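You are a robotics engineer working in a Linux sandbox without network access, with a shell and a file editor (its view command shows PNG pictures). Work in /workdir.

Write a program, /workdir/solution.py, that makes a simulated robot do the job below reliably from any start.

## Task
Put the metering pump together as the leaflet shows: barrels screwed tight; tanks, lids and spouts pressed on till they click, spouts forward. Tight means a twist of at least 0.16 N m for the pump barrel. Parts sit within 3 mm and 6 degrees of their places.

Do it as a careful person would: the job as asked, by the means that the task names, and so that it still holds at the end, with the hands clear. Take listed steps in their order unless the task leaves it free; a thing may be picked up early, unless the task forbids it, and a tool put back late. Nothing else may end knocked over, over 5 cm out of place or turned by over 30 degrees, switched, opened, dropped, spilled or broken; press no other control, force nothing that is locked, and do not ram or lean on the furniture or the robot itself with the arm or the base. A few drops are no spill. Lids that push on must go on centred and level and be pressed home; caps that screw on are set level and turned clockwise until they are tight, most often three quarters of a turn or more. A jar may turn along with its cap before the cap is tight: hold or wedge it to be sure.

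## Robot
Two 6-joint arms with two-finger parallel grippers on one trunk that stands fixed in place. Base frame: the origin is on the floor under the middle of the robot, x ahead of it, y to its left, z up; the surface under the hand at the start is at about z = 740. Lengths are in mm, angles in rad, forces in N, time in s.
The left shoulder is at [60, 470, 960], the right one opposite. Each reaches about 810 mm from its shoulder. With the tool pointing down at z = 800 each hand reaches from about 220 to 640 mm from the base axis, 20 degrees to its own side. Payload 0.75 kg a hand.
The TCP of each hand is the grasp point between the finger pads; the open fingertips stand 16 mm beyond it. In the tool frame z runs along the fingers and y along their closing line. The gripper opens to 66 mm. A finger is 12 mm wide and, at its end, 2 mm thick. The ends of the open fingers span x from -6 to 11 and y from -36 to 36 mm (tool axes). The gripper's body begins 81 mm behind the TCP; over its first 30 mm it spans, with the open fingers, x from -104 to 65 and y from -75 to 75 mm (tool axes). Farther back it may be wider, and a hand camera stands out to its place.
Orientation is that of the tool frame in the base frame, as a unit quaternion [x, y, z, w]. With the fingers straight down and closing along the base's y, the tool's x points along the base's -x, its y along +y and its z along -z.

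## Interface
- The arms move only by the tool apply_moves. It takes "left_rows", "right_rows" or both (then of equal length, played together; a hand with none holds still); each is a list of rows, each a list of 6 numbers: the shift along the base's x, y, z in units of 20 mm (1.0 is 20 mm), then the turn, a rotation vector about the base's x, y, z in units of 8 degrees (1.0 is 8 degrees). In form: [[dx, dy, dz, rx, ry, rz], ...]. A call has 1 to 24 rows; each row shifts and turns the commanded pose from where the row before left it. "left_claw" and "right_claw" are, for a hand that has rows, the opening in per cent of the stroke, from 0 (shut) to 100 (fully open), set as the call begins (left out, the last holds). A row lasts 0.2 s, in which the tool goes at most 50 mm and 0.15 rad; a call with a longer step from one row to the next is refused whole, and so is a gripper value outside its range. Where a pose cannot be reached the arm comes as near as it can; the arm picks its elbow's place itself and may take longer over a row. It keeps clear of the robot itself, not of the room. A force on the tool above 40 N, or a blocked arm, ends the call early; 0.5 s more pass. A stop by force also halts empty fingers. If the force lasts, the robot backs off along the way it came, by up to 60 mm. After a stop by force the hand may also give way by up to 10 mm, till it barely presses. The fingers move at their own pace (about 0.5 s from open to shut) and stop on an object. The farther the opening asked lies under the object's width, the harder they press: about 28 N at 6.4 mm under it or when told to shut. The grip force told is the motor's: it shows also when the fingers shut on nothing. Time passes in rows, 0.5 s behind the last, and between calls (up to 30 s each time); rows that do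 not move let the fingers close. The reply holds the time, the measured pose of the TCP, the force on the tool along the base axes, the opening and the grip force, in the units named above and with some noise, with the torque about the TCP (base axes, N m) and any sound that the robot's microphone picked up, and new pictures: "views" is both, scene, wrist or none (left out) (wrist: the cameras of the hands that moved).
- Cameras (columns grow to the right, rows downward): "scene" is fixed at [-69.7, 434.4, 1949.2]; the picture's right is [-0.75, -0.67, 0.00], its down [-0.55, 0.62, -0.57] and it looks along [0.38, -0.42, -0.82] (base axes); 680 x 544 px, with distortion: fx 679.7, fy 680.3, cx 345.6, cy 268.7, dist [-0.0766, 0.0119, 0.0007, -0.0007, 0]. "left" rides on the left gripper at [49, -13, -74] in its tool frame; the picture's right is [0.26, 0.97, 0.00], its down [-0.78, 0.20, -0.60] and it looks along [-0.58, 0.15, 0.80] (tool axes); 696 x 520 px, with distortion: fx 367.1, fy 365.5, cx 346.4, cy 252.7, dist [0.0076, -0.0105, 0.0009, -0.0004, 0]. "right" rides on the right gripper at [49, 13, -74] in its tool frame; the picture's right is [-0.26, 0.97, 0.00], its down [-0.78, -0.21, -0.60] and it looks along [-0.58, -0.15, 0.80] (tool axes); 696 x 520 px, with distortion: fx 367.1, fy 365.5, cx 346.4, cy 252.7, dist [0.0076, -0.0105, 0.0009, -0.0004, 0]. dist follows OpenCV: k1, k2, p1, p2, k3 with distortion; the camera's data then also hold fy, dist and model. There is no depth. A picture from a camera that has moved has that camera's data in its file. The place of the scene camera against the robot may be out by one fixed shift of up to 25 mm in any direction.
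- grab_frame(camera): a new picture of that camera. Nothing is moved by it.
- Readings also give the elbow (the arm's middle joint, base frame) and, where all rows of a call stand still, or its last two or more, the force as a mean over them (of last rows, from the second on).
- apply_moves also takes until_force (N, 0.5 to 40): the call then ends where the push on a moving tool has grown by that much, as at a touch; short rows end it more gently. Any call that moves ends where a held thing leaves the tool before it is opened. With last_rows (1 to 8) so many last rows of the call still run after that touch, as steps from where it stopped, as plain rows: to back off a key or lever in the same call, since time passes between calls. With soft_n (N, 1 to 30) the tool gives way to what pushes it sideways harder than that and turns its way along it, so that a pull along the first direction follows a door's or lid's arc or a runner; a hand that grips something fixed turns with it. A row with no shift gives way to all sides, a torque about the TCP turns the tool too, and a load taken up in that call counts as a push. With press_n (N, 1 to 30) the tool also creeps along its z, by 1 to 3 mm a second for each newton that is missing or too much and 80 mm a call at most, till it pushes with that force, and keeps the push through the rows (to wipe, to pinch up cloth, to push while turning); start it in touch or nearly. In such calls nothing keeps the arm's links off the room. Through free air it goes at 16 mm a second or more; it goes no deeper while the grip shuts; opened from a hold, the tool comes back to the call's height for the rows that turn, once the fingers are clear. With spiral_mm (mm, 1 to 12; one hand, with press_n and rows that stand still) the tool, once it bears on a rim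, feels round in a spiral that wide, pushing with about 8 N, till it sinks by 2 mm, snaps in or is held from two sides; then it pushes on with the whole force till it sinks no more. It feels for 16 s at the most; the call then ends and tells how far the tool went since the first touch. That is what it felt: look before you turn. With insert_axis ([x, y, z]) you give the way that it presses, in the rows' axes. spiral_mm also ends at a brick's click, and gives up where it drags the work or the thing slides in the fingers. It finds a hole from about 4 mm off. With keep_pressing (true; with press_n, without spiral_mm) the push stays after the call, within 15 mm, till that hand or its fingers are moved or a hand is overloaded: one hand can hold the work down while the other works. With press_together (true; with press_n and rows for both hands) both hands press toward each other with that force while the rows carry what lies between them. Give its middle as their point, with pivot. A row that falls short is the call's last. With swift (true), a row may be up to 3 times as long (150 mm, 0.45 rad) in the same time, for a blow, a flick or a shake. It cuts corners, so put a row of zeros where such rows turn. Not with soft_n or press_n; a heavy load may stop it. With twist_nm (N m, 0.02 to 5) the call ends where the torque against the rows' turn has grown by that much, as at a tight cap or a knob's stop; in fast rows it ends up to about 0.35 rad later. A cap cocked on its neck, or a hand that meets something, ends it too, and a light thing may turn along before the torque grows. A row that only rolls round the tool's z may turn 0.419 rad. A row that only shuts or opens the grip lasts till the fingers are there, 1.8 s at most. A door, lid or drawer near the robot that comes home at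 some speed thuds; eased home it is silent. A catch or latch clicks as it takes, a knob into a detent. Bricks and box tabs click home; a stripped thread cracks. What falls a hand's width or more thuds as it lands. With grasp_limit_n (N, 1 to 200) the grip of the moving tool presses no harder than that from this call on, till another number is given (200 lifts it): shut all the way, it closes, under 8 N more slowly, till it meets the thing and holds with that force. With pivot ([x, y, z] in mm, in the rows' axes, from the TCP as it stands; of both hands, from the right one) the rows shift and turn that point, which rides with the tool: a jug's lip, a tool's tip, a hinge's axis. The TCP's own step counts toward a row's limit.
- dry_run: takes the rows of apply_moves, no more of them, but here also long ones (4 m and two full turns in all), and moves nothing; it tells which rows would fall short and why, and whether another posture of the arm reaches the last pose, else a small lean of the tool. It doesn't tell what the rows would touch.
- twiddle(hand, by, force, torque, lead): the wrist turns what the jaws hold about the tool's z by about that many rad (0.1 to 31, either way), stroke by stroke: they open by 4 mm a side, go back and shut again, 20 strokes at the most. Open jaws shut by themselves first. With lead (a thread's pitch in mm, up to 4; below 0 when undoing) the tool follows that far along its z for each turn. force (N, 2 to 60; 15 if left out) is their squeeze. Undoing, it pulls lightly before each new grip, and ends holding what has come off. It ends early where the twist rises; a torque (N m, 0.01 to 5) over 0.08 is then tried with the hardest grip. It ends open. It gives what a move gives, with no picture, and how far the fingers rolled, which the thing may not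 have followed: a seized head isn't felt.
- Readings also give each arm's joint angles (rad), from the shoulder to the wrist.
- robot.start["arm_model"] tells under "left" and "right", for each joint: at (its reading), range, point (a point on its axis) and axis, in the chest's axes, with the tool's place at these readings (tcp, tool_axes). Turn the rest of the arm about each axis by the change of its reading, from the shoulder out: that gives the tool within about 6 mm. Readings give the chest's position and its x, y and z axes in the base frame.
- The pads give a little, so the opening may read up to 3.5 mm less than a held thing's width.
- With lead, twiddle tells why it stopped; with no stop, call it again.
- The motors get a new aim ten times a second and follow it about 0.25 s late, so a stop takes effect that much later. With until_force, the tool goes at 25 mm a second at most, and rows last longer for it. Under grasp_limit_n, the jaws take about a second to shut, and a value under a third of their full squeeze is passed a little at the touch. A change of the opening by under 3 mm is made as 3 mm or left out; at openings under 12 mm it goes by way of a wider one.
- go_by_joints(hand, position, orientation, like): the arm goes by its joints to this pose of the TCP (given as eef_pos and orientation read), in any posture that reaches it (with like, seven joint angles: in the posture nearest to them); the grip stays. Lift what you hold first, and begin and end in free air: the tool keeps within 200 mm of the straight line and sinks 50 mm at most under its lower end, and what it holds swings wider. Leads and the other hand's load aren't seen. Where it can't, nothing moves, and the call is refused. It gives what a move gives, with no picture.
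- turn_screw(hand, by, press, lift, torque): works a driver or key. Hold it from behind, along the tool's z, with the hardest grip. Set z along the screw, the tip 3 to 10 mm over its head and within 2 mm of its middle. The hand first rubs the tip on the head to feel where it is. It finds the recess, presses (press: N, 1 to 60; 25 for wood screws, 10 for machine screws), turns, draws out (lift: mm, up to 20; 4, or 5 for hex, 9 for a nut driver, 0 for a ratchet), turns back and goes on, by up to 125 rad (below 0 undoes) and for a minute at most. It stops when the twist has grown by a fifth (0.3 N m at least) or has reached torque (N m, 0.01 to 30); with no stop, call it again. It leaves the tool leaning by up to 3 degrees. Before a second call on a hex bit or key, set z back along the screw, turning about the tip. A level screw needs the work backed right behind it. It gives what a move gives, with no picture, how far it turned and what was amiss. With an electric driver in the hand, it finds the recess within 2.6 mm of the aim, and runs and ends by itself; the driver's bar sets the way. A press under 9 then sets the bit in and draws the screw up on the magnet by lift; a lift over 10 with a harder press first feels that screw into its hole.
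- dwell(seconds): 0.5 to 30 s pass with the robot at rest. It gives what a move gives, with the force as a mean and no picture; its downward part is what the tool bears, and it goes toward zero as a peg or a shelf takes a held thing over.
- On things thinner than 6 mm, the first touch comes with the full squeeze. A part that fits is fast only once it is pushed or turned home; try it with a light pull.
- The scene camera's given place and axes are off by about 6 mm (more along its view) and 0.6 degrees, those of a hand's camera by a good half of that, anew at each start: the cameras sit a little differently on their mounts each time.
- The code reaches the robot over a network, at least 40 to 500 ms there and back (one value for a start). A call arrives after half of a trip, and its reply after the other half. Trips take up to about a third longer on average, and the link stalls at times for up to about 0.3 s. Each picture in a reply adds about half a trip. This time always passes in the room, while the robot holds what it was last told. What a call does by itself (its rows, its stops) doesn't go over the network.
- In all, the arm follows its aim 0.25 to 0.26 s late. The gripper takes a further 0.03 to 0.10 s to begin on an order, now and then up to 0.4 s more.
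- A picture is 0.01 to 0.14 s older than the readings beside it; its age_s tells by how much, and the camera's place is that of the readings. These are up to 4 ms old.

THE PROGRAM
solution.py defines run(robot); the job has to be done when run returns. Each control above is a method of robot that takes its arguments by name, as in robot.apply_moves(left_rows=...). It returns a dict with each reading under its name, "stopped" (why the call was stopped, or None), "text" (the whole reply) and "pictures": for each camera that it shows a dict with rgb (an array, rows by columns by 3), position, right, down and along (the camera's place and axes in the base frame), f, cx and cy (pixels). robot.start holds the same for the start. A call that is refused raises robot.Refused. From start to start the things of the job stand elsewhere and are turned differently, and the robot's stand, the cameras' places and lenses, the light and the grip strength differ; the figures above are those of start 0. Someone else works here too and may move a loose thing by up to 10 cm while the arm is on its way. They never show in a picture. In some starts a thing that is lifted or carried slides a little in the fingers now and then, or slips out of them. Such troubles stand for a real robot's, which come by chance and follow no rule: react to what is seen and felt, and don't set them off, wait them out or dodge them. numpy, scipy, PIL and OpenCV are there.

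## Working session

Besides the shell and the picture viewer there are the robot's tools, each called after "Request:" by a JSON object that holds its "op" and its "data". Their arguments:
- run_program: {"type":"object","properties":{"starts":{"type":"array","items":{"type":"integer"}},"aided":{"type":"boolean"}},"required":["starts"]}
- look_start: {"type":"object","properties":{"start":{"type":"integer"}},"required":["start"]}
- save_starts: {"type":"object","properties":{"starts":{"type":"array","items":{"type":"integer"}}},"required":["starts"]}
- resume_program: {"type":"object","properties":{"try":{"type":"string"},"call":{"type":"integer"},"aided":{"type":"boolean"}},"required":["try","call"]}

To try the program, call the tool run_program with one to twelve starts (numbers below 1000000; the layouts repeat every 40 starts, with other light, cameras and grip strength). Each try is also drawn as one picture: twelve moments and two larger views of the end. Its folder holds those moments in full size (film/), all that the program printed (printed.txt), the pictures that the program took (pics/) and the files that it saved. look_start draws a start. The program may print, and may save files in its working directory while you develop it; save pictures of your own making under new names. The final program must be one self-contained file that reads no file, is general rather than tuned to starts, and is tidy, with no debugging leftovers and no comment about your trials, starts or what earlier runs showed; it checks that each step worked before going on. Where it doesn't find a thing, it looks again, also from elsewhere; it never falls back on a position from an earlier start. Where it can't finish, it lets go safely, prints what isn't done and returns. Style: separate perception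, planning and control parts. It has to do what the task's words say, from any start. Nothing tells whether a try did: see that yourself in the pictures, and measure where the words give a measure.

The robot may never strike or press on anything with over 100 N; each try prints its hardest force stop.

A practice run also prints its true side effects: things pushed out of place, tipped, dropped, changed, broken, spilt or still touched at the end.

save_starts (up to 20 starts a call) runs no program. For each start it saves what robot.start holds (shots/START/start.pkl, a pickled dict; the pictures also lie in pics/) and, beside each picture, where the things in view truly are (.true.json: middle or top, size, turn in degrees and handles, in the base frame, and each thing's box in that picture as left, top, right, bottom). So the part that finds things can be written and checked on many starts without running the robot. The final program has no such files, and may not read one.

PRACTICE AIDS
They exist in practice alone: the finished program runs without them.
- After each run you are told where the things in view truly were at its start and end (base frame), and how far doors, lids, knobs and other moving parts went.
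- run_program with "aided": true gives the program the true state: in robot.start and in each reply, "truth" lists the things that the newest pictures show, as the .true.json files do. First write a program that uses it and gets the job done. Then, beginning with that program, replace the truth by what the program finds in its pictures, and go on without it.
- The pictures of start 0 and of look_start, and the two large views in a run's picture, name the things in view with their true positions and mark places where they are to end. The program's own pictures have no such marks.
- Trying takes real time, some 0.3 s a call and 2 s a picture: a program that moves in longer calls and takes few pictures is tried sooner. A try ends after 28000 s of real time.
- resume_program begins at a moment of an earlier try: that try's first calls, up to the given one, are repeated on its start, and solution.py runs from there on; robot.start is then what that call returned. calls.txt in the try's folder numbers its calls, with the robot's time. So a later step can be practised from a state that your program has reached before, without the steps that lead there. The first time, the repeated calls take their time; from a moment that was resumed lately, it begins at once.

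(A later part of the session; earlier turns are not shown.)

```bash
cd /workdir && cat src/j_fitter.py src/k_job.py
```

```text
from i_lookout import *
# =============================================================================================
# Control: fitting parts
# =============================================================================================

SEEK = ((0, 0), (0, 0), (1, 0), (-1, 0), (0, 0.9), (0, -0.9), (2, 0), (-2, 0), (1.2, 1.5), (-1.2, -1.5))    # mm
STROKE_STEP, MOST_STROKES = math.radians(10), 50
TIGHT_TORQUE = 0.13         # N m at the wrist's last joint; a barrel that runs free takes less


@dataclass
class Socket:
    where: object           # gives the part's pose when it is home, from the newest poses of the supports
    supports: list          # parts that make the socket; none if the base does
    entry: float
    catch: float


class Fitter:
    """Brings the held part home in its socket, or sets it down."""

    def __init__(self, hands, world):
        self.hands, self.world = hands, world

    @property
    def arm(self):
        return self.hands.arm

    def _height(self, goal):
        return self.hands.held_pose[2, 3] - goal[2, 3]

    def _tool_over(self, goal, shift):
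        return shifted(goal, shift) @ self.hands.grasp.tool

    def leave(self, visit):
        """Leaves the held part at a station and checks that it has stayed there."""
        part, station, world = self.hands.part, visit.station, self.world
        kind = part.kind
        if station.side is not None:
            spin = pose(R=rot_z(yaw_of(visit.pose) - yaw_of(world.seat(kind, station.side))))
            socket = Socket(lambda: world.seat(kind, station.side) @ spin, world.supports(kind, station.side),
                            kind.entry, kind.catch)
            self._insert(visit, socket)
            self._fasten(kind, socket.where())
            self.hands.let_go()
            self._check_seated(part, socket.where(), station.side)
            return
        if station.peg:
            socket = Socket(lambda: pose(station.peg.pose[:3, 3], visit.pose[:3, :3]), [station.peg], PEG.shape.top, 0)
            self._insert(visit, socket)
        else:
            self._set_down(visit)
        self._ease()
        self.hands.let_go()
        if abs(part.pose[2, 3] - visit.pose[2, 3]) > 6:
            part.lose()
            raise Trouble(f"the {kind.name} did not come to stand as planned")

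    def _set_down(self, visit):
        hands, arm = self.hands, self.arm
        hands.travel(arm, arm.kinematics.solve(shifted(visit.tool, Z * 32)))
        self._watch(arm.look(), visit)
        arm.glide(self._tool_over(visit.pose, Z * 12))
        arm.glide(self._tool_over(visit.pose, Z * 5), step=3)
        self._lower(visit.pose, 0)

    def _watch(self, view, visit):
        self.hands.watch(view)
        change = difference(self.hands.grasp.tool, visit.grasp.tool)
        if np.linalg.norm(change[3:]) > 0.1 or np.linalg.norm(change[:3]) > 6:
            raise Trouble(f"the {self.hands.part.kind.name} has slid in the fingers")

    def _locate(self, view, socket, doubt):
        """Sees where the socket is, as this arm has it."""
        world, held = self.world, [(self.hands.part.kind.shape, self.hands.held_pose)]
        if not any(support.kind is PEG for support in socket.supports):
            start = world.base if doubt < 1 else pose(world.base[:3, 3] * [1, 1, 0], rot_z(yaw_of(world.base)))
            base = fit_base(view, start, world.bodies()[1:] + held, doubt)
            if base is None:
                world.base_astray = True
                raise Trouble("the pump base is no longer where it was")
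            world.move_base(base)
        for support in socket.supports:
            wobble = doubt if support.kind.family in ("piston", "peg") else 0.5
            fit, _ = refit(view, support, world.bodies(support) + held, [wobble, wobble, 0.3], wobble / 1.5)
            if fit.share > 0.3:
                support.pose = fit.pose

    def _insert(self, visit, socket):
        """Looks at a socket from aside and from above, then finds it with the part's foot."""
        hands, arm, world = self.hands, self.arm, self.world
        lift = Z * visit.station.lift
        supports = [support.body for support in socket.supports] or world.bodies()[:1]
        aside = socket_viewpoint(arm.kinematics, arm.view, shifted(visit.tool, lift), arm.opening, hands.load, supports,
                                 world.bodies(), move(visit.pose, Z * socket.entry))
        trace('   aside', (aside - visit.tool)[:3, 3]) #dev
        hands.travel(arm, arm.kinematics.solve(aside))
        self._watch(view := arm.look(), visit)
        self._locate(view, socket, 1.5)
        hover = self._tool_over(socket.where(), lift)
        arm.glide(shifted(hover, Z * max(aside[2, 3] - hover[2, 3], 10)), step=15)
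        arm.glide(hover)
        self._watch(view := arm.look(), visit)
        self._locate(view, socket, 0.6)
        if lift[2] > socket.entry + 20:
            arm.settle(self._tool_over(socket.where(), lift), hands.hold[:3, 3], 1.2)
        out = unit(-arm.tool[:3, 0] * [1, 1, 0])
        for ahead, across in SEEK:
            goal, arm.heard = socket.where(), ""
            start = self._tool_over(goal, Z * (socket.entry + 2.5) + ahead * out + across * np.cross(Z, out))
            arm.glide(start, step=5)
            arm.settle(start, hands.hold[:3, 3], 0.4)
            height = self._lower(goal, socket.entry)
            if height < max((socket.entry + socket.catch) / 2 + 0.4, socket.entry - 5):
                return
            self._watch(view := arm.look(), visit)
            self._locate(view, socket, 0.6)
            if abs(self._height(socket.where()) - socket.entry) < 2.5:
                hands.measure_hold(view, socket.where()[2, 3] + socket.entry, 0.4)
            trace('   missed', (hands.held_pose - socket.where())[:3, 3]) #dev
            arm.glide(shifted(arm.tool, Z * 5), step=5)
        raise Trouble(f"the {hands.part.kind.name} did not go in")

    def _lower(self, goal, entry):
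        """Lowers the held part till something bears it; gives its height over the goal."""
        arm, wanted = self.arm, self._height(goal)
        while wanted > -10:
            step = 5 if 9 < wanted < entry - 6 else 2
            arm.advance(-Z * step)
            wanted -= step
            lag = self._height(goal) - wanted
            trace(f'    lower {wanted:.1f}', (self.hands.held_pose - goal)[:3, 3], arm.force, arm.heard) #dev
            if lag > 6.5 or (lag > 2.5 and arm.force[2] > 6):
                break
        self.hands.check_grip()
        return self._height(goal)

    def _press(self, goal, limit, done):
        """Presses down harder and harder, up to a force, till something is done."""
        arm = self.arm
        tool = arm.kinematics.tool(arm.wanted)
        for force in range(4, 48, 4):
            if done() or arm.force[2] > limit or self._height(goal) < -5:
                break
            arm.press(tool, -Z * force)
            trace(f'    press {force}', (self.hands.held_pose - goal)[:3, 3], arm.force, arm.heard) #dev
        else:
            force = 44
        for way in (X, Y, -X, -Y, 0 * Z):
            if done():
                break
            arm.press(shifted(tool, 2 * way), -Z * max(force - 8, 0))
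            trace(f'    wiggle', (self.hands.held_pose - goal)[:3, 3], arm.force, arm.heard) #dev

    def _ease(self):
        self.arm.press(self.arm.tool, -Z * 2)

    def _fasten(self, kind, goal):
        arm = self.arm
        if kind.family == "barrel":
            return self._screw(goal)

        def home():
            return "snap" in arm.heard if kind.family in CLICKING else self._height(goal) < 2

        try:
            self._press(goal, 29 if kind.family in CLICKING else 18, home)
        except Trouble:
            trace('    press stopped', arm.force, arm.heard) #dev
            self.hands.check_grip()
        self._ease()
        if not home():
            raise Trouble(f"the {kind.name} did not go home")

    def _swing(self, goal, grasp):
        """The least and the greatest turn of the hand about the barrel at which it can hold it."""
        kinematics, space, ends = self.arm.kinematics, Space(self.world.bodies()), []
        for way in (-1, 1):
            turn, last = 0.0, kinematics.solve(goal @ grasp.tool)
            while abs(turn) < 2.0:
                tool = goal @ pose(R=rot_z(turn + way * STROKE_STEP / 2)) @ grasp.tool
                q = kinematics.solve(np.array([tool, shifted(tool, 6 * Z)]))
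                planned = way < 0 and -turn < LEAST_SWING
                if not (in_range(q, RESERVE / 2).all() and np.abs(q - last).max() < 0.4
                        and (planned or straightness(q).max() < 0.35)
                        and np.isfinite(crowding_cost(kinematics, space, [tool], grasp.opening))):
                    break
                turn, last = turn + way * STROKE_STEP / 2, q[0]
            ends.append(turn)
        return ends

    def _turning(self, goal, height, end):
        """Postures for the hand to turn about a barrel that stands at a height, from where it is."""
        now = self.arm.kinematics.tool(self.arm.wanted) @ self.hands.hold
        start = wrap(yaw_of(now) - yaw_of(goal))
        turns = np.linspace(start, end, int(abs(end - start) / STROKE_STEP + 1.5) + 1)[1:]
        poses = shifted(goal, Z * max(height, 0)) @ np.array([pose(R=rot_z(turn)) for turn in turns])
        return self.arm.kinematics.solve(poses @ self.hands.grasp.tool)

    def _stroke(self, goal, height, start, end):
        """Turns the held barrel clockwise. Gives its new height by the thread, and whether it would not turn on."""
        arm = self.arm
        while start > end + 0.01:
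            turn = min(start - end, (3 if height > 0.3 else 2) * STROKE_STEP)
            start, height = start - turn, height - THREAD_PITCH * turn / (2 * math.pi)
            try:
                arm.follow(self._turning(goal, height, start), push=-Z * 3 * (height > 4), touching=True, rest=0)
            except Trouble:
                trace('    stroke stopped', arm.force) #dev
                break
            torque = -arm.tool[:3, 2] @ arm.kinematics.shoulder[:3, :3] @ arm.torque
            trace(f'    turn {(4.7 - height) * 240:.0f} torque {torque:.2f}', (self.hands.held_pose - goal)[:3, 3], arm.force, arm.opening, arm.heard) #dev
            if torque > TIGHT_TORQUE and height < 1.5:
                return height, True
        return height, False

    def _grip_anew(self, goal, height, turn):
        """Takes the open hand round a barrel and shuts it; gives whether it holds the barrel again."""
        arm, grasp = self.arm, self.hands.grasp
        try:
            way = self._turning(goal, height, turn)
            arm.follow(way)
            tool = arm.kinematics.tool(way[-1])
            if np.linalg.norm((tool - arm.tool)[:3, 3]) > 2.2:
                arm.settle(tool, grasp.pads, 1.5)
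            trace('    regrip', difference(arm.tool, tool) * [1, 1, 1, 57, 57, 57]) #dev
            arm.set_opening(0)
        except Trouble:
            trace('    regrip stopped', arm.force) #dev
            return False
        return abs(arm.opening - grasp.width) < 4

    def _screw(self, goal):
        """Turns a barrel clockwise, stroke by stroke, till it twice does not turn on and stands on the plate."""
        hands, arm = self.hands, self.arm
        part, height, turn, stalls, holding = hands.part, hands.part.kind.catch, 0.0, 0, True
        low, high = self._swing(goal, hands.grasp)
        for _ in range(MOST_STROKES):
            if holding:
                height, stalled = self._stroke(goal, height, turn, low)
                stalls += stalled
            arm.set_opening(hands.grasp.opening)
            if stalls > 1 or height < -1.2 or not holding:
                seen = Part(part.kind, shifted(goal, Z * max(height, 0)))
                fit, merit = refit(arm.look(), seen, self.world.bodies(), [1, 1, 3], 0.7)
                if merit is not None and merit < 0.15 and not holding:
                    break
                height, stalls = fit.pose[2, 3] - goal[2, 3], 0
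                if holding and height < 1.6:
                    return
            if hands.grasp is not hands.planned:
                hands.grasp = hands.planned
                low, high = self._swing(goal, hands.grasp)
            high = high if holding else max(high - STROKE_STEP, 0)
            turn = min(high, low + 1.0) if stalls else high
            holding = self._grip_anew(goal, height, turn)
        hands.let_go()
        part.lose()
        raise Trouble(f"the {part.kind.name} did not get tight")

    def _check_seated(self, part, goal, side):
        part.pose = goal
        fit, merit = refit(self.arm.look(), part, self.world.bodies(part), 2, 2)
        if merit is None or merit < 0.25:
            view = self.hands.look_at(self.arm, part.centre, 220, 0, 25)
            fit, merit = refit(view, part, self.world.bodies(part), 2, 2) if view else (fit, merit)
        miss = difference(fit.pose, goal)
        clicked = part.kind.family in CLICKING
        if not clicked and merit is not None and (merit < 0.12 or np.linalg.norm(miss[:3]) > 3.5 and merit > 0.3):
            part.lose()
            raise Trouble(f"the {part.kind.name} did not stay in its place")
        part.side = side
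from j_fitter import *
# =============================================================================================
# The job
# =============================================================================================

MOST_LEGS, MOST_SETBACKS, TRIES_WITH_ONE_GRASP = 70, 25, 4


class Job:
    def __init__(self, robot):
        self.world = World()
        self.hands = Hands(robot, self.world)
        self.lookout = Lookout(robot, self.hands, self.world)
        self.fitter = Fitter(self.hands, self.world)
        self.goal, self.tries = None, 0

    def assemble(self):
        """Works through the leaflet, one leg of one part's way at a time."""
        self.lookout.survey()
        setbacks, troubled = 0, False
        for _ in range(MOST_LEGS):
            trace('leg') #dev
            try:
                if troubled:
                    troubled = False
                    self.hands.get_clear()
                if self.world.base_astray:
                    self.lookout.find_base_again()
                if not self.world.open_steps():
                    return self.lookout.check_pump()
                if not self.hands.part:
                    self._pick_up()
                self._put_down()
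            except Trouble as trouble:
                print(f"Setback: {trouble}.")
                trace('TROUBLE', trouble) #dev
                setbacks, troubled = setbacks + 1, True
                if setbacks > MOST_SETBACKS:
                    raise

    def _choose(self):
        """The part to move next and its way. The seat that is harder to reach is filled first."""
        world, arms = self.world, self.hands.arms
        tasks = world.open_steps()[0]
        self.lookout.find_missing([part for part in world.parts if part.last is not None
                                   or any(part.kind is kind for kind, _ in tasks)])
        middle = np.mean([arm.kinematics.shoulder[1, 3] for arm in arms]) - world.base[1, 3]
        first = -1 if tasks[0][0] is SPOUT or middle < 0 else 1
        kind, side = min(tasks, key=lambda task: -first * task[1])
        parts = [part for part in world.parts if part.kind is kind and not part.mounted and part.pose is not None]
        if not parts:
            raise Trouble(f"the {kind.name} was not found")
        seat = seat_station(world, parts[0], side)
        options = [(part, way) for part in parts if (way := plan_way(arms, world, part, seat))]
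        options = options or [option for part in parts if (option := plan_room(arms, world, part, seat))]
        if not options:
            raise Trouble(f"the {kind.name} cannot be brought to its place")
        return min(options, key=lambda option: option[1].cost)

    def _pick_up(self):
        part, way = self._choose()
        trace('=====', part.kind.name, way.visits[-1].station.side, round(way.cost, 1), [(v.arm.hand, round(math.degrees(math.atan2(-v.grasp.tool[2, 0], -v.grasp.tool[2, 2]))), v.grasp.width, v.pose[:3, 3].astype(int).tolist()) for v in way.visits]) #dev
        self.goal, self.tries = way.visits[-1].station, 0
        self.lookout.inspect(part, way.visits[0])
        self.hands.take(part, way.visits[0])

    def _put_down(self):
        """Leaves the held part at its goal or on the way there; at any rest if that has failed too often."""
        hands, world, way = self.hands, self.world, None
        held = hands.arm, hands.grasp
        self.tries += 1
        if self.goal and self.tries <= TRIES_WITH_ONE_GRASP:
            goal = self.goal if self.goal.side is None else seat_station(world, hands.part, self.goal.side)
            way = plan_way(hands.arms, world, hands.part, goal, held)
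        way = way or plan_rest(hands.arms, world, hands.part, hands.held_pose[:3, 3], held)
        if not way:
            raise Trouble(f"there is no place within reach for the {hands.part.kind.name}")
        trace('  --> ', way.visits[1].station.side, way.visits[1].pose[:3, 3], round(way.cost, 1)) #dev
        self.fitter.leave(way.visits[1])

    def finish(self):
        """Sets down what is still held, takes the hands away and tells what is not done."""
        self.goal = None
        for _ in range(4):
            try:
                if self.hands.part:
                    self.hands.get_clear()
                    self._put_down()
                self.hands.park()
                break
            except Trouble as trouble:
                print(f"Setback: {trouble}.")
        missing = [kind.name for step in self.world.open_steps() for kind, _ in step]
        print(f"Not mounted: {', '.join(missing)}." if missing else "The metering pump is assembled.")


def run(robot):
    job = Job(robot)
    trace('job', job) #dev
    try:
        job.assemble()
    except Trouble as trouble:
        print(f"Giving up: {trouble}.")
    job.finish()
```

```bash
cd /workdir && cat src/e_kinematics.py src/f_space.py src/c2_world.py
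```

```text
from d2_tracking import *
# =============================================================================================
# Kinematics and its calibration
# =============================================================================================

UPPER_ARM, FOREARM, HAND, ELBOW_KINK = 305.8, 300.0, 199.7, 0.196
LOWEST = np.array([-2.98, -1.71, 0.42, -2.98, 0.18, -2.98])      # joint ranges, clear of singular postures
HIGHEST = np.array([2.98, 1.23, 2.85, 2.98, 2.13, 2.98])
RESERVE = np.array([0.08, 0.015, 0.1, 0.08, 0.08, 0.08])         # what plans leave of them for corrections
JOINT_SIGNS = {"left": np.array([-1, 1, 1, -1, 1, -1]), "right": np.ones(6)}


def arm_chain(q):
    """The joints' points and axes and the tool's pose, from the shoulder."""
    R = rot_z(q[0])
    axes = [Z, R[:, 1], R[:, 1]]
    elbow = R @ rot_y(q[1] + ELBOW_KINK)[:, 2] * UPPER_ARM
    R = R @ rot_y(q[1] + q[2])
    wrist = elbow + R[:, 2] * FOREARM
    R = R @ rot_z(q[3])
    axes += [R[:, 2], R[:, 1]]
    R = R @ rot_y(q[4]) @ rot_z(q[5])
    return np.array([0 * Z, 0 * Z, elbow, wrist, wrist, wrist]), np.array([*axes, R[:, 2]]), \
        pose(wrist + R[:, 2] * HAND, R)


def jacobian(q):
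    points, axes, tool = arm_chain(q)
    return np.vstack([np.cross(axes, tool[:3, 3] - points).T, axes.T])


def weight_torques(q):
    """What the arm's own weight puts on each joint (N mm)."""
    points, axes, tool = arm_chain(q)
    torques = np.zeros(6)
    for joints, weight, centre in ((2, 7.85, points[2] * 2 / 3), (3, 7.36, 0.4 * points[2] + 0.6 * points[3]),
                                   (6, 7.36, move(tool, [-5, 0, -120]))):
        torques[:joints] -= weight * np.cross(axes, centre - points)[:joints, 2]
    return torques


def arm_joints(tools):
    """Joint angles for one or many tool poses from the shoulder; nan where out of reach."""
    wrist = tools[..., :3, 3] - tools[..., :3, 2] * HAND
    azimuth, radius = np.arctan2(wrist[..., 1], wrist[..., 0]), np.hypot(wrist[..., 0], wrist[..., 1])
    cosine = ((wrist ** 2).sum(-1) - UPPER_ARM ** 2 - FOREARM ** 2) / (2 * UPPER_ARM * FOREARM)
    bend = np.arccos(np.where(cosine < 1, cosine, np.nan))
    lean = np.arctan2(radius, wrist[..., 2]) - np.arctan2(FOREARM * np.sin(bend), UPPER_ARM + FOREARM * cosine)
    ca, sa, cs, ss = np.cos(azimuth), np.sin(azimuth), np.cos(lean + bend), np.sin(lean + bend)
    forearm = np.stack([np.stack(axis, -1) for axis in
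                        ((ca * cs, sa * cs, -ss), (-sa, ca, 0 * ca), (ca * ss, sa * ss, cs))], -2)
    M = forearm @ tools[..., :3, :3]
    return np.stack([azimuth, lean - ELBOW_KINK, bend + ELBOW_KINK, np.arctan2(M[..., 1, 2], M[..., 0, 2]),
                     np.arccos(np.clip(M[..., 2, 2], -1, 1)), np.arctan2(M[..., 2, 1], -M[..., 2, 0])], -1)


def in_range(q, reserve=RESERVE):
    return ((q > LOWEST + reserve) & (q < HIGHEST - reserve)).all(-1)


class Kinematics:
    """Where an arm's tool and camera truly are for its joint readings, learnt from views of the base.

    The world is the pump base's frame, with its origin on the board under the base's middle.
    """

    DOUBT = np.r_[0.01, 0.01, 0.01, 0.05, 0.05, 0.05,      # joint offsets
                  40, 40, 10, 0.01, 0.01, 0.1,             # the shoulder's pose
                  0.7, 0.4, 0.7, 0.006, 0.006, 0.004]      # the camera's mount

    def __init__(self, shoulder, mount):
        self.given, self.errors, self.sightings = (shoulder, mount), np.zeros(18), []
        self.offsets, self.shoulder, self.mount = self._model(self.errors)

    def _model(self, errors):
        return errors[:6], displaced(self.given[0], errors[6:12]), displaced(pose(), errors[12:]) @ self.given[1]

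    def tool(self, q):
        return self.shoulder @ arm_chain(q + self.offsets)[2]

    def camera(self, q):
        return self.tool(q) @ self.mount

    def links(self, q):
        """The places of the shoulder, the elbow and the wrist."""
        return move(self.shoulder, arm_chain(q + self.offsets)[0][1:4])

    def solve(self, tools):
        return arm_joints(inverse(self.shoulder) @ tools) - self.offsets

    def learn(self, q, base_from_camera, information):
        noise = 4 * np.linalg.inv(information) + np.linalg.inv(spread(0.2, 0.05))
        self.sightings.append((q, base_from_camera, np.linalg.cholesky(np.linalg.inv(noise)).T))
        self.errors = self.DOUBT * least_squares(self._misfit, self.errors / self.DOUBT, loss="soft_l1",
                                                 f_scale=2.5, max_nfev=8).x
        self.offsets, self.shoulder, self.mount = self._model(self.errors)

    def _misfit(self, scaled):
        offsets, shoulder, mount = self._model(scaled * self.DOUBT)
        return np.concatenate([scaled] + [
            weight @ difference(shoulder @ arm_chain(q + offsets)[2] @ mount @ base, pose())
            for q, base, weight in self.sightings])
from e_kinematics import *
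# =============================================================================================
# Planning: clearance and paths
# =============================================================================================


def box_corners(low, high):
    return np.array(list(itertools.product(*zip(low, high))), float)


class Hulls:
    """Convex pieces of the hand's half with y above 0; the other half is their mirror image."""

    def __init__(self, pieces):
        planes = [np.unique(ConvexHull(corners).equations.round(4), axis=0) for corners in pieces]
        self.corners, self.planes = np.vstack(pieces), np.vstack(planes)
        self.starts = np.cumsum([0] + [len(p) for p in planes[:-1]])

    def distance(self, points):
        beyond = self.planes[:, :3] @ points.T + self.planes[:, 3:]
        return np.maximum.reduceat(beyond, self.starts).min(initial=np.inf)


FINGERS = Hulls([*FINGER, np.array([(-34, 7, -62), (27, 9, -55), (27, 26, -55), (-28, 26, -62),
                                    *box_corners((-24, 10, -81), (22, 30, -80))])])
PALM = Hulls([box_corners((-23, -75, -104), (23, 75, -78)),
              box_corners((-30, -28, -215), (28, 28, -100)),
              np.vstack([box_corners((44, -25, -94), (66, 25, -72)), box_corners((20, -8, -108), (24, 8, -92))]),
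              np.vstack([box_corners((-104, -24, -135), (-60, 24, -86)), box_corners((-26, -18, -152), (-22, 18, -122))])])
FOREARM_RADIUS = 38.0


def hand_distances(points, opening):
    """How far points in tool axes are from the fingers and from the rest of the hand."""
    points = points[(np.abs(points - [-20, 0, -100]) < [130, 115, 155]).all(1)]
    points[:, 1] = np.abs(points[:, 1])
    return FINGERS.distance(points - Y * opening / 2), PALM.distance(points)


class Space:
    """The things that a hand has to keep clear of."""

    FAR = 35.0

    def __init__(self, bodies):
        self.points = np.vstack([move(T, shape.surface) for shape, T in bodies])
        boxes = [(inverse(T), low, high) for shape, T in bodies for low, high in zip(shape.low, shape.high)]
        self.frames, self.low, self.high = (np.reshape([box[k] for box in boxes], size)
                                            for k, size in enumerate(((-1, 4, 4), (-1, 3), (-1, 3))))

    def _box_distance(self, points):
        local = self.frames[:, :3, :3] @ points.T + self.frames[:, :3, 3:]
        return np.maximum(self.low[..., None] - local, local - self.high[..., None]).max(1).min(initial=np.inf)

    def hand_clearances(self, tool, opening):
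        """Clearance of the fingers and of the rest of the hand."""
        distances = hand_distances(move(inverse(tool), self.points), opening)
        corners = FINGERS.corners + Y * opening / 2
        corners = np.vstack([corners, corners * [1, -1, 1]]), PALM.corners
        return [min(d, self._box_distance(move(tool, c)), self.FAR) for d, c in zip(distances, corners)]

    def part_clearance(self, shape, T):
        local = move(inverse(T), self.points)
        local = local[((local - shape.centre) ** 2).sum(1) < (shape.bound + self.FAR) ** 2]
        return min(shape.distance(local).min(initial=self.FAR), self._box_distance(move(T, shape.surface[::2])))

    def forearm_clearance(self, elbow, wrist):
        span, out = elbow - wrist, self.points - wrist
        along = np.clip(out @ span / (span @ span), 0, 1)
        return min(np.linalg.norm(out - along[:, None] * span, axis=1).min(),
                   self._box_distance(wrist[None])) - FOREARM_RADIUS

    def clearance(self, kinematics, q, opening, load=None, floor=-np.inf):
        """Clearance of the arm in a posture, also over a floor; load is a held shape and its pose in tool axes."""
        tool = kinematics.tool(q)
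        outermost = [PALM.corners, [(0, side * opening / 2, 16) for side in (1, -1)]]
        gaps = [*self.hand_clearances(tool, opening), self.forearm_clearance(*kinematics.links(q)[1:])]
        if load:
            outermost.append(move(load[1], load[0].surface[::4]))
            gaps.append(self.part_clearance(load[0], tool @ load[1]))
        return min(*gaps, move(tool, np.vstack(outermost))[:, 2].min() - floor)

    def lift(self, shape, T, least):
        """How far straight up a shape has to go to be clear."""
        return next((up for up in np.arange(least, 70, 4) if self.part_clearance(shape, shifted(T, Z * up)) > 8), least)


def line(kinematics, start, end, step=8.0):
    """Postures along the straight way between two tool poses; None if it leaves the arm's reach."""
    change = difference(end, start)
    count = int(max(np.linalg.norm(change[:3]), 200 * np.linalg.norm(change[3:])) / step) + 1
    path = kinematics.solve(np.array([displaced(start, change * (k + 1) / count) for k in range(count)]))
    return path if in_range(path, 0).all() and np.abs(np.diff(path, axis=0)).max(initial=0) < 0.5 else None


def sweep(start, end, step=35.0):
    """Postures between two postures, about a step (mm) apart at the hand."""
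    count = int(np.linalg.norm((end - start) * [600, 600, 450, 220, 220, 200]) / step) + 1
    return np.linspace(start, end, count + 1)[1:]


def route(kinematics, space, start, end, opening, load=None):
    """Postures to sweep through for a clear way from start to end, over all loose parts if it can be; or None."""

    def gap(q, floor=-np.inf):
        return space.clearance(kinematics, q, opening, load, floor)

    def clear(first, last, margin, floor=-np.inf):
        return all(gap(q, floor) > margin for q in sweep(first, last, 15.0)[:-1])

    def exits(q):
        """Ways out of a posture, up or back, with what they cost."""
        tool, margin, found = kinematics.tool(q), min(gap(q) - 3, 12), [(0, q)]
        inward = unit((kinematics.shoulder - tool)[:3, 3] * [1, 1, 0])
        for way, extra in ((Z, 0), (-tool[:3, 2], 20), (unit(Z + inward / 2), 30), (unit(Z + inward), 40), (inward, 80)):
            last = q
            for distance in (40, 80, 120, 160, 210):
                via = kinematics.solve(shifted(tool, way * distance))
                if not (in_range(via) and clear(last, via, margin) and gap(via) > margin):
                    break
                found.append((distance + extra, via))
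                last = via
        return found

    if min(gap(start, HEADROOM), gap(end, HEADROOM)) > 20 and clear(start, end, 20, HEADROOM):
        return [end]
    ends = exits(start), exits(end)
    for margin, floor in ((20, HEADROOM), (20, -np.inf), (11, -np.inf)):
        pairs = itertools.product(*([way for way in ways if gap(way[1], floor) > margin] for ways in ends))
        for (out, first), (back, last) in sorted(pairs, key=lambda pair: pair[0][0] + pair[1][0])[:150]:
            if clear(first, last, margin, floor):
                return [first] * (out > 0) + [last] + [end] * (back > 0)
    return None


def hand_attitudes(azimuths, pitches):
    """Tool axes that lean from straight down by each pitch toward each azimuth."""
    return np.array([rot_z(azimuth) @ rot_y(-pitch) @ DOWN for azimuth in azimuths for pitch in pitches])


def straightness(q):
    """0 for a well bent elbow and wrist, and 1 for each of them that is straight."""
    return ramp(q[..., 2], 0.85, 0.4) ** 2 + ramp(q[..., 4], 0.7, 0.2) ** 2


def posture_cost(q):
    """Low for postures in the middle of the ranges, with the wrist little twisted."""
    return np.where(in_range(q), 0.5 * q[..., 3] ** 2 + 0.12 * q[..., 5] ** 2 + 3 * straightness(q), np.inf)


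def viewpoint(kinematics, space, target, distance, opening, load=None, turn=0.0, pitch=0.0):
    """A clear posture from which the camera sees a target beside the fingers; or None.

    The hand is as nearly as it can be turned and pitched as asked against the arm's plane.
    """
    out = target - kinematics.shoulder[:3, 3]
    turns, pitches = np.radians(np.arange(-120, 121, 15)), np.radians(np.arange(-30, 61, 7.5))
    tools = np.tile(pose(), (len(turns) * len(pitches), 1, 1))
    tools[:, :3, :3] = hand_attitudes(math.atan2(out[1], out[0]) + turns, pitches)
    spot = move(kinematics.mount, unit(np.array([0, -0.33, 1])) * distance)
    tools[:, :3, 3] = target - tools[:, :3, :3] @ spot
    postures = kinematics.solve(tools)
    cost = 0.3 * posture_cost(postures) + (2 * (turns[:, None] - turn) ** 2 + 6 * (pitches - pitch) ** 2).ravel()
    for k in np.argsort(cost)[:np.isfinite(cost).sum()]:
        if space.clearance(kinematics, postures[k], opening, load, HEADROOM) > 24:
            return postures[k]
    return None
from c_vision import *
# =============================================================================================
# What is known of the table
# =============================================================================================


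@dataclass(eq=False)
class Part:
    kind: Kind
    pose: np.ndarray = None     # None while it is in a hand or has not been found
    side: int = None            # where on the pump it has been mounted: 1 left, -1 right, 0 middle
    last: np.ndarray = None     # where it was when it went missing

    @property
    def body(self):
        return self.kind.shape, self.pose

    @property
    def centre(self):
        return move(self.pose, self.kind.shape.centre)

    @property
    def mounted(self):
        return self.side is not None

    @property
    def found_again(self):
        """Whether it went missing and then turned up in the same place."""
        return self.last is not None and np.linalg.norm(self.centre - self.last) < 6

    def lose(self):
        self.last, self.pose, self.side = self.centre, None, None


class World:
    """Poses are in the frame that the pump base had when it was first seen."""

    def __init__(self):
        self.base, self.base_astray = pose(), False
        self.leaflet = (LEAFLET_ROOM, pose([205, 0, TABLE_TOP], rot_y(LEAFLET_LEAN)))
        self.parts = [Part(kind) for step in LEAFLET_STEPS for kind in step]
        self.holders = []       # the rack and the pegs

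    def bodies(self, *without):
        placed = [part.body for part in self.parts + self.holders if part.pose is not None and part not in without]
        return [(BASE, self.base), (BOARD, pose()), (TABLE, pose()), self.leaflet] + placed

    def move_base(self, T):
        for part in self.parts:
            if part.mounted:
                part.pose = T @ inverse(self.base) @ part.pose
        self.base = T

    def note_peg(self, part):
        """A spout that stands on the board has a peg in it."""
        if part.kind is SPOUT and tilt_of(part.pose) < 0.1 and abs(part.pose[2, 3]) < 4:
            self.holders = [holder for holder in self.holders if np.linalg.norm((holder.pose - part.pose)[:3, 3]) > 15]
            self.holders.append(Part(PEG, pose(part.pose[:3, 3])))

    def supports(self, kind, side):
        """The mounted parts that a part goes on; none for one that goes on the base."""
        below = {"lid": "tank", "piston": "barrel", "yoke": "piston"}.get(kind.family)
        return [part for part in self.parts if part.mounted and part.kind.family == below and side in (0, part.side)]

    def seat(self, kind, side):
        """The pose in which a part is home."""
        supports = self.supports(kind, side)
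        if not supports:
            socket = {"barrel": BOSS, "spout": NIPPLE}.get(kind.family, SPIGOT)
            return self.base @ pose([*socket * [1, side], kind.seat])
        mouths = [move(part.pose, Z * (kind.seat + kind.entry)) for part in supports]
        across = (mouths[0] - mouths[1]) * supports[0].side if len(mouths) > 1 else self.base[:3, 1]
        return pose(np.mean(mouths, 0) - Z * kind.entry, rot_z(math.atan2(-across[0], across[1])))

    def open_steps(self):
        """The parts that are still missing on the pump, step by step of the leaflet, as (kind, side)."""
        done = [(part.kind, part.side) for part in self.parts]
        steps = [[task for task in zip(step, (1, -1) if len(step) > 1 else (0,)) if task not in done]
                 for step in LEAFLET_STEPS]
        return [step for step in steps if step]
```

```bash
cd /workdir && cat src/i_lookout.py src/c_vision.py
```

```text
from h_hands import *
# =============================================================================================
# Control: looking around
# =============================================================================================

TABLE_HEIGHT = 740.0
BASE_VIEWS = ((360, 0, 15), (300, -75, 10), (300, 75, 10), (270, 0, 40), (300, 35, -15), (230, -35, 25),
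              (330, 45, 30), (330, -45, 30), (260, 0, 10))      # distance, turn, pitch
SEARCH_ORDER = ("tank", "lid", "barrel", "rack", "piston", "yoke", "spout", "strainer", "peg")


class Lookout:
    """Takes the cameras where they have to be to find the base and the parts."""

    def __init__(self, robot, hands, world):
        self.robot, self.hands, self.world = robot, hands, world
        self.searches = 0

    def survey(self):
        """Finds the base, calibrates both arms on it, and finds the leaflet and the parts."""
        world, views = self.world, []
        self._anchor_world()
        for arm in self.hands.arms:
            views += self._calibrate(arm) + self._scan(arm, 0)
        leaflet = search_leaflet(views)
        trace('  leaflet', round(leaflet.share, 2), leaflet.pose[:3, 3]) #dev
        if leaflet.share > 0.3:
            world.leaflet = LEAFLET, leaflet.pose
        holders = [Part(RACK), Part(PEG), Part(PEG)]
        for part in sorted(world.parts + holders, key=lambda part: SEARCH_ORDER.index(part.kind.family)):
            if self._find(part, views) and part in holders:
                world.holders.append(part)

    def _find(self, part, views):
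        part.pose = find_thing(views, part.kind, self.world.bodies())
        if part.pose is not None:
            self.world.note_peg(part)
        return part.pose is not None

    def _overviews(self):
        """Views in the robot's frame that may show the base."""
        pictures, arms = self.robot.start["pictures"], self.hands.arms
        for arm in arms:
            arm.follow(sweep(arm.q, arm.parked))
        for picture in (self.robot.grab_frame(camera="scene")["pictures"]["scene"], *pictures.values()):
            yield View(picture, camera_pose(picture), Lighting())
        for arm, y in itertools.product(arms, (150, 0)):
            arm.follow(sweep(arm.q, arm.kinematics.solve(pose([330, math.copysign(y, arm.origin[1]), 1020], DOWN))))
            view = arm.look()
            arm.follow(sweep(arm.q, arm.parked))
            yield view

    def _anchor_world(self):
        for view in self._overviews():
            score, base = search_base(view, TABLE_HEIGHT - TABLE_TOP + PLATE_TOP, np.array([480, 0]), 330,
                                      np.radians(np.arange(-180, 180, 6)))
            trace('  overview', round(score, 2), base[:3, 3], yaw_of(base)) #dev
            if score > 0.55:
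                for arm in self.hands.arms:
                    arm.kinematics = Kinematics(inverse(base) @ arm.kinematics.shoulder, arm.kinematics.mount)
                return
        raise Trouble("the pump base was not found")

    def _calibrate(self, arm):
        """Shows the base to an arm's camera from several sides; gives the views."""
        kinematics, shots = arm.kinematics, []
        for distance, turn, pitch in BASE_VIEWS:
            view = len(kinematics.sightings) < 6 and self.hands.look_at(arm, PLATE_TOP * Z, distance, turn, pitch)
            if not view:
                continue
            shots.append((view, arm.q))
            guess = pose()
            if len(kinematics.sightings) < 4:
                guess = search_base(view, PLATE_TOP, np.zeros(2), 90, np.radians(np.arange(-12, 13, 3)))[1]
            fit = fit_pose([view], BASE, guess, spread(30, 8), [(BOARD, guess)], (25, 16, 10, 6, 4, 3, 3))
            trace('  sighting', arm.hand, round(fit.share, 2), difference(fit.pose, pose()) * [1, 1, 1, 57, 57, 57]) #dev
            if fit.share > 0.6:
                kinematics.learn(arm.q, inverse(view.camera) @ fit.pose, fit.information)
        if len(kinematics.sightings) < 3:
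            raise Trouble(f"the {arm.hand} camera did not make out the pump base")
        for view, q in shots:
            view.camera = kinematics.camera(q)
        return [view for view, _ in shots]

    def _scan(self, arm, turn):
        """Views of an arm's half of the board."""
        side = math.copysign(1, arm.origin[1])
        targets = ((-60, 180), (-60, 360), (40, 360), (40, 180), (170, 180), (170, 360))
        return [view for x, y in targets if (view := self.hands.look_at(arm, np.array([x, side * y, 20]), 340, turn, 5))]

    def _nearer_arm(self, point):
        return min(self.hands.arms, key=lambda arm: np.linalg.norm(arm.kinematics.shoulder[:3, 3] - point))

    def _around(self, point, turn):
        """Views of one place from several sides."""
        arm = self._nearer_arm(point)
        return [view for more, pitch in ((-55, 15), (0, 30), (0, -5), (55, 15))
                if (view := self.hands.look_at(arm, point * [1, 1, 0] + 20 * Z, 320, turn + more, pitch))]

    def find_missing(self, parts):
        """Looks for each of some parts whose place is not known: where it was, then all over the board."""
        for part in parts:
            if part.pose is not None:
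                continue
            self.searches += 1
            turn = 20 * (self.searches % 3 - 1)
            if part.last is not None and self._find(part, self._around(part.last, turn)):
                continue
            for more in (40, -40):
                views = [view for arm in self.hands.arms for view in self._scan(arm, turn + more)]
                if self._find(part, views + self._around(0 * Z, turn + more)):
                    break

    def find_base_again(self):
        """For a base that has been moved."""
        for view in self._around(self.world.base[:3, 3], 0):
            score, guess = search_base(view, PLATE_TOP, self.world.base[:2, 3], 130, np.radians(np.arange(-45, 46, 3)))
            fit = fit_pose([view], BASE, guess, spread([8, 8, 1], [0.2, 0.2, 4]), [(BOARD, pose())], (16, 10, 6, 4, 3))
            if fit.share > 0.5:
                self.world.move_base(fit.pose)
                self.world.base_astray = False
                return

    def inspect(self, part, visit):
        """Makes sure, from above, that a part and its neighbours are still in their places."""
        arm, R = visit.arm, visit.tool[:3, :3]
        out = part.centre - arm.kinematics.shoulder[:3, 3]
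        turn = wrap(math.atan2(-R[1, 0], -R[0, 0]) - math.atan2(out[1], out[0]))
        view = self.hands.look_at(arm, part.centre, 250, math.degrees(turn), 10)
        near = [other for other in self.world.parts if other.pose is not None and not other.mounted
                and np.linalg.norm(other.centre - part.centre) < 200]
        for other in near if view else []:
            if not other.found_again and self._astray(view, other, [4, 4, 1], 7):
                other.lose()
                raise Trouble(f"the {other.kind.name} is no longer where it was")

    def check_pump(self):
        """Makes sure that the outer parts are still on; one that does not show there is looked for on the board."""
        hands, world = self.hands, self.world
        views = [view for arm in hands.arms if (view := hands.look_at(arm, move(world.base, [-10, 0, 90]), 260, 0, 25))]
        for part in world.parts:
            if part.kind.family in ("lid", "yoke", "spout") and all(self._astray(view, part, 2, 5) for view in views):
                around = [view for arm in hands.arms for view in self._scan(arm, 0)] + self._around(0 * Z, 0)
                if (fallen := find_thing(around, part.kind, world.bodies())) is not None:
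                    part.pose, part.side = fallen, None
                    raise Trouble(f"the {part.kind.name} has come off")

    def _astray(self, view, part, doubt, limit):
        """Whether a view shows that a part has left its place."""
        fit, merit = refit(view, part, self.world.bodies(part), doubt, [1, 1, 3])
        away = np.linalg.norm((fit.pose - part.pose)[:3, 3])
        return merit is not None and (merit < 0.14 or away > limit and merit > 0.4)
from b2_kit import *
# =============================================================================================
# Perception: pictures, outlines and pose fitting
# =============================================================================================

BOARD_TINT = np.array([-0.22, -0.17])      # log(R/G) and log(B/G) of the board in white light
FINGER = [np.array(hull) for hull in (     # convex hulls in tool axes, y from the jaw's opening
    [(8.3, 0, 16), (-1.7, 0, 16), (8, 1, 16), (-1, 1, 16), (20, 6.5, -37), (19.4, 23.8, -36.4),
     (-27.7, 7.5, -58.9), (-9, 20, -25), (3, 9.2, -59.4)],
    [(20, 6.3, -39), (25.5, 26, -43.3), (27, 9, -48), (28.1, 25, -47.7), (30, 10, -56), (28, 24.9, -54.5),
     (27, 11, -64), (20.4, 24.6, -62.1), (8, 11, -75), (5.7, 28.3, -72.3), (3, 7, -36), (3, 26, -36)])]


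class Lighting:
    """How the green board looks to one camera; it gives the white point and the exposure."""

    def __init__(self):
        self.tint, self.level = BOARD_TINT, math.log(100)

    def update(self, red, blue, level):
        green, warm = -0.8 * red - 0.6 * blue, 0.6 * red - 0.8 * blue
        board = (green > 0.16) & (green < 0.5) & (np.abs(warm) < 0.3) & (level > math.log(45))
        if board.mean() > 0.03:
            self.tint = np.array([np.median(red[board]), np.median(blue[board])])
            self.level = np.median(level[board])


def material_maps(rgb, lighting):
    """For each pixel, how well it matches each material (0 to 1)."""
    logs = np.log(cv2.GaussianBlur(rgb.astype(np.float32), (0, 0), 0.8) + 8)
    red, blue, level = logs[..., 0] - logs[..., 1], logs[..., 2] - logs[..., 1], logs.max(2)
    lighting.update(red[::4, ::4], blue[::4, ::4], level[::4, ::4])
    white = (lighting.tint - BOARD_TINT).astype(np.float32)
    red, blue, level = red - white[0], blue - white[1], level - np.float32(lighting.level)
    maps = np.zeros((UNKNOWN + 1, *level.shape), np.float32)
    maps[BLUE] = ramp(blue, 0.10, 0.26) * ramp(-red, 0.05, 0.2)
    maps[RED] = ramp(red + 0.6 * blue, 0.14, 0.32)
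    maps[BRASS] = ramp(-blue - np.maximum(red, 0), 0.27, 0.45)
    rest = np.clip(1 - maps.sum(0), 0, 1)
    maps[WOOD] = rest * ramp(0.6 * red - 0.8 * blue, 0.2, 0.34)
    maps[GREEN] = (rest - maps[WOOD]) * ramp(-0.8 * red - 0.6 * blue, 0.10, 0.19) * ramp(level, -1.3, -0.9)
    neutral = rest - maps[WOOD] - maps[GREEN]
    maps[BLACK] = np.maximum(neutral * ramp(-level, 0.15, 0.55), ramp(-level, 1.0, 1.4))
    maps[WHITE] = neutral * ramp(level, -0.3, 0.1)
    maps[GREY] = neutral * ramp(level, -0.9, -0.5)
    return maps


class View:
    """One picture with the best known pose of its camera."""

    def __init__(self, picture, camera, lighting):
        self.rgb = np.ascontiguousarray(picture["rgb"], np.uint8)
        self.size = np.array(self.rgb.shape[1::-1])
        self.focal = np.array([picture["f"], picture.get("fy", picture["f"])])
        self.middle = np.array([picture["cx"], picture["cy"]])
        self.lens = np.array(picture.get("dist", np.zeros(5)), float)
        self.camera = camera
        self.maps = (material_maps(self.rgb, lighting) * 255).astype(np.uint8)
        self.free = np.ones(self.rgb.shape[:2], np.uint8)

    @property
    def eye(self):
        return self.camera[:3, 3]

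    def project(self, points):
        local = (points - self.eye) @ self.camera[:3, :3]
        flat = np.clip(local[..., :2] / np.maximum(local[..., 2:], 1e-3), -30, 30)
        return (flat + self._bend(np.clip(flat, -1.1, 1.1))) * self.focal + self.middle

    def rays(self, pixels):
        bent = (pixels - self.middle) / self.focal
        flat = bent - self._bend(bent - self._bend(bent))
        return unit(np.c_[flat, np.ones(len(flat))]) @ self.camera[:3, :3].T

    def _bend(self, flat):
        k1, k2, p1, p2, k3 = self.lens
        x, y = flat[..., 0], flat[..., 1]
        r2 = x * x + y * y
        radial = r2 * (k1 + r2 * (k2 + r2 * k3))
        return np.stack([x * radial + 2 * p1 * x * y + p2 * (r2 + 2 * x * x),
                         y * radial + 2 * p2 * x * y + p1 * (r2 + 2 * y * y)], -1)

    def _index(self, pixels):
        at = np.clip(np.rint(pixels), 0, self.size - 1).astype(int)
        return at[..., 1], at[..., 0]

    def sees(self, pixels):
        inside = ((pixels > 2) & (pixels < self.size - 3)).all(-1)
        return inside & (self.free[self._index(pixels)] > 0)

    def match(self, material, pixels):
        return self.maps[(material, *self._index(pixels))] / np.float32(255)

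    def brightness(self, pixels):
        return np.log(self.rgb[self._index(pixels)].mean(-1) + 8)

    def finger_rims(self, tool, opening):
        """For each piece of the fingers, the corners on its outline: in tool axes and in the picture."""
        for hull, side in itertools.product(FINGER, (1, -1)):
            corners = (hull + Y * opening / 2) * [1, side, 1]
            pixels = self.project(move(tool, corners))
            rim = cv2.convexHull(pixels.astype(np.float32), returnPoints=False)[:, 0]
            yield corners[rim], pixels[rim]

    def hide_fingers(self, tool, opening, margin=3):
        self.free[:] = 1
        for _, pixels in self.finger_rims(tool, opening):
            cv2.fillConvexPoly(self.free, np.rint(pixels).astype(np.int32), 0)
        self.free = cv2.erode(self.free, np.ones((2 * margin + 1, 2 * margin + 1), np.uint8))


def cast(scene, eye, rays):
    """Depth, material, body and piece that each ray meets in a list of (shape, pose)."""
    depth = np.full(len(rays), np.inf)
    material, body, piece = np.full(len(rays), UNKNOWN), np.full(len(rays), -1), np.full(len(rays), -1)
    for k, (shape, T) in enumerate(scene):
        to_centre = move(T, shape.centre) - eye
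        near = np.flatnonzero(to_centre @ to_centre - (rays @ to_centre) ** 2 < (shape.bound + 1) ** 2)
        if len(near):
            reach, hit = shape.cast(move(inverse(T), eye), rays[near] @ T[:3, :3])
            first = reach < depth[near]
            near, hit = near[first], hit[first]
            depth[near], material[near], body[near], piece[near] = reach[first], shape.material[hit], k, hit
    return depth, material, body, piece


@dataclass
class Outline:
    points: np.ndarray      # in the shape's frame
    pixels: np.ndarray
    normals: np.ndarray     # in the picture, pointing out of the piece
    inner: np.ndarray       # materials on both sides
    outer: np.ndarray
    weight: np.ndarray


def visible_outline(view, shape, T, others):
    """The edges of a shape that should show in a view as borders between materials."""
    points, steps, pieces = shape.edges(move(inverse(T), view.eye))
    pixels = view.project(move(T, points))
    tangents = view.project(move(T, points + steps * 0.01)) - pixels
    keep = view.sees(pixels)
    points, pixels, tangents, pieces = points[keep], pixels[keep], tangents[keep] * 100, pieces[keep]
    normals = unit(tangents[:, ::-1] * [1, -1])
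    probes = np.vstack([pixels, pixels + normals * 0.8, pixels - normals * 0.8])
    depth, material, body, piece = (
        a.reshape(3, -1) for a in cast([(shape, T), *others], view.eye, view.rays(probes)))
    own = (body == 0) & (piece == pieces)
    keep = (own[1] != own[2]) & (material[1] != material[2])
    keep &= depth[0] > np.linalg.norm(move(T, points) - view.eye, axis=1) - 1.5
    normals[own[1]] *= -1
    inner, outer = np.where(own[1], material[1:], material[:0:-1])
    weight = np.minimum(np.linalg.norm(tangents, axis=1) / 4, 1)
    return Outline(points[keep], pixels[keep], normals[keep], inner[keep], outer[keep], weight[keep])


def find_edges(view, outline, reach):
    """Offset of the best matching edge along each normal (px), and how clear it is (0 to 1)."""
    offsets = np.arange(-reach - 4, reach + 5)
    probes = outline.pixels[:, None] + outline.normals[:, None] * offsets[:, None]
    tangents = outline.normals[:, None, ::-1] * [1, -1]
    colours = np.mean([cv2.remap(view.rgb, (probes + tangents * k).astype(np.float32), None, cv2.INTER_LINEAR)
                       for k in (-1, 0, 1)], 0, np.float32)

    def at(values, shift):
        return values[:, 4 + shift:len(offsets) - 4 + shift]

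    def sides(material):
        match = view.match(material[:, None], probes)
        return (at(match, -2) + at(match, -3)) / 2, (at(match, 2) + at(match, 3)) / 2

    step = (at(colours, 1) - at(colours, -1)) + 0.4 * (at(colours, 2) - at(colours, -2))
    slope = np.linalg.norm(step, axis=2)
    (inner_in, inner_out), (outer_in, outer_out) = sides(outline.inner), sides(outline.outer)
    contrast = np.clip(np.maximum(inner_in - inner_out, (outer_out - outer_in) * (0.5 + inner_in / 2)), 0, 1)
    darker_inside = (outline.inner == BLACK) * 1 - (outline.outer == BLACK)
    possible = at(view.sees(probes), 0) & (darker_inside[:, None] * step.sum(2) >= 0)
    strong = slope ** 2 / (slope ** 2 + 35 ** 2)
    clear = (0.7 * contrast * slope / (slope + 15) + 0.3 * strong) * possible
    clear[:, 1:-1] *= (slope[:, 1:-1] >= slope[:, :-2]) & (slope[:, 1:-1] >= slope[:, 2:])
    score = clear * np.exp(-0.5 * (offsets[4:-4] / reach) ** 2)
    best, rows = score[:, 1:-1].argmax(1) + 1, np.arange(len(score))
    before, peak, after = (slope[rows, best + k] for k in (-1, 0, 1))
    fraction = np.clip(0.5 * (after - before) / np.maximum(2 * peak - before - after, 1e-3), -0.5, 0.5)
    return best - reach + fraction, clear[rows, best]


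@dataclass
class Fit:
    pose: np.ndarray
    information: np.ndarray     # inverse covariance of a step about the shape's origin
    found: float                # weight of the edges that were found where the shape has them
    expected: float             # weight of the edges that should show

    @property
    def share(self):
        return self.found / max(self.expected, 1e-9)


def edge_equations(view, T, outline, reach):
    """Linear equations (rows, offsets, weights) that the edges of one view put on a step of T."""
    offsets, clear = find_edges(view, outline, reach)
    points = move(T, outline.points)
    slopes = np.stack([((view.project(points + axis * 0.01) - outline.pixels) * outline.normals).sum(1)
                       for axis in (X, Y, Z)], 1) * 100
    return np.c_[slopes, np.cross(points - T[:3, 3], slopes)], offsets, outline.weight * ramp(clear, 0.03, 0.5)


def robust_step(rows, offsets, weights, prior, away, reach):
    """Solves edge equations, with little heed to outliers, for a step and its information matrix."""
    step = np.zeros(len(prior))
    for scale in np.geomspace(reach, max(reach / 6, 0.5), 6):
        trust = weights / (1 + ((offsets - rows @ step) / scale) ** 2) ** 2 / max(scale, 1) ** 2
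        information = (rows.T * trust) @ rows
        step = np.linalg.solve(information + prior, (rows.T * trust) @ offsets - prior @ away)
    return step, information


def fit_pose(views, shape, start, prior, others=(), reaches=(12, 8, 5, 3, 3), guess=None):
    """Moves a shape onto its edges in the views. The prior is an information matrix about start."""
    T, fit = start if guess is None else guess, Fit(start, np.zeros((6, 6)), 0.0, 0.0)
    for reach in reaches:
        outlines = [(view, visible_outline(view, shape, T, others)) for view in views]
        equations = [edge_equations(view, T, line, reach) for view, line in outlines if len(line.points)]
        if not equations:
            break
        rows, offsets, weights = map(np.concatenate, zip(*equations))
        step, information = robust_step(rows, offsets, weights, prior, difference(T, start), reach)
        T = displaced(T, step)
        fit = Fit(T, information, float(weights[np.abs(offsets - rows @ step) < 1.2].sum()),
                  float(sum(line.weight.sum() for _, line in outlines)))
    return fit


def spread(shift, turn):
    """An information matrix from standard deviations (mm and degrees, one or three of each)."""
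    return np.diag(np.r_[np.ones(3) * shift, np.radians(np.ones(3) * turn)] ** -2.0)


def spread_about(T, frame, shift, turn):
    """The same for a pose T, with the deviations given about the origin and the axes of another frame."""
    axes, lever = frame[:3, :3].T, frame[:3, 3] - T[:3, 3]
    change = np.block([[axes, axes @ np.cross(np.eye(3), lever).T], [0 * axes, axes]])
    return change.T @ spread(shift, turn) @ change


def finger_shift(view, tool, opening):
    """How far the open fingers are from where the tool's pose has them, in tool axes."""
    shift = np.zeros(3)
    for reach in (30, 16, 8, 4, 3):
        T, points, normals = tool @ pose(shift), [], []
        for corners, pixels in view.finger_rims(T, opening):
            points += [np.linspace(a, b, 24)[2:-2] for a, b in zip(corners, np.roll(corners, -1, 0))]
            normals.append(np.repeat(unit((np.roll(pixels, -1, 0) - pixels)[:, ::-1] * [1, -1]), 20, 0))
        points, normals = np.vstack(points), np.vstack(normals)
        pixels = view.project(move(T, points))
        view.hide_fingers(T, opening, 0)
        keep = view.sees(pixels + 3 * normals)
        view.free[:] = 1
        same = np.ones(keep.sum(), int)
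        outline = Outline(points[keep], pixels[keep], normals[keep], BLACK * same, UNKNOWN * same, 0.3 * same)
        rows, offsets, weights = edge_equations(view, T, outline, reach)
        shift += robust_step(rows[:, :3] @ T[:3, :3], offsets, weights, np.eye(3) / 16, shift, reach)[0]
    return shift
```

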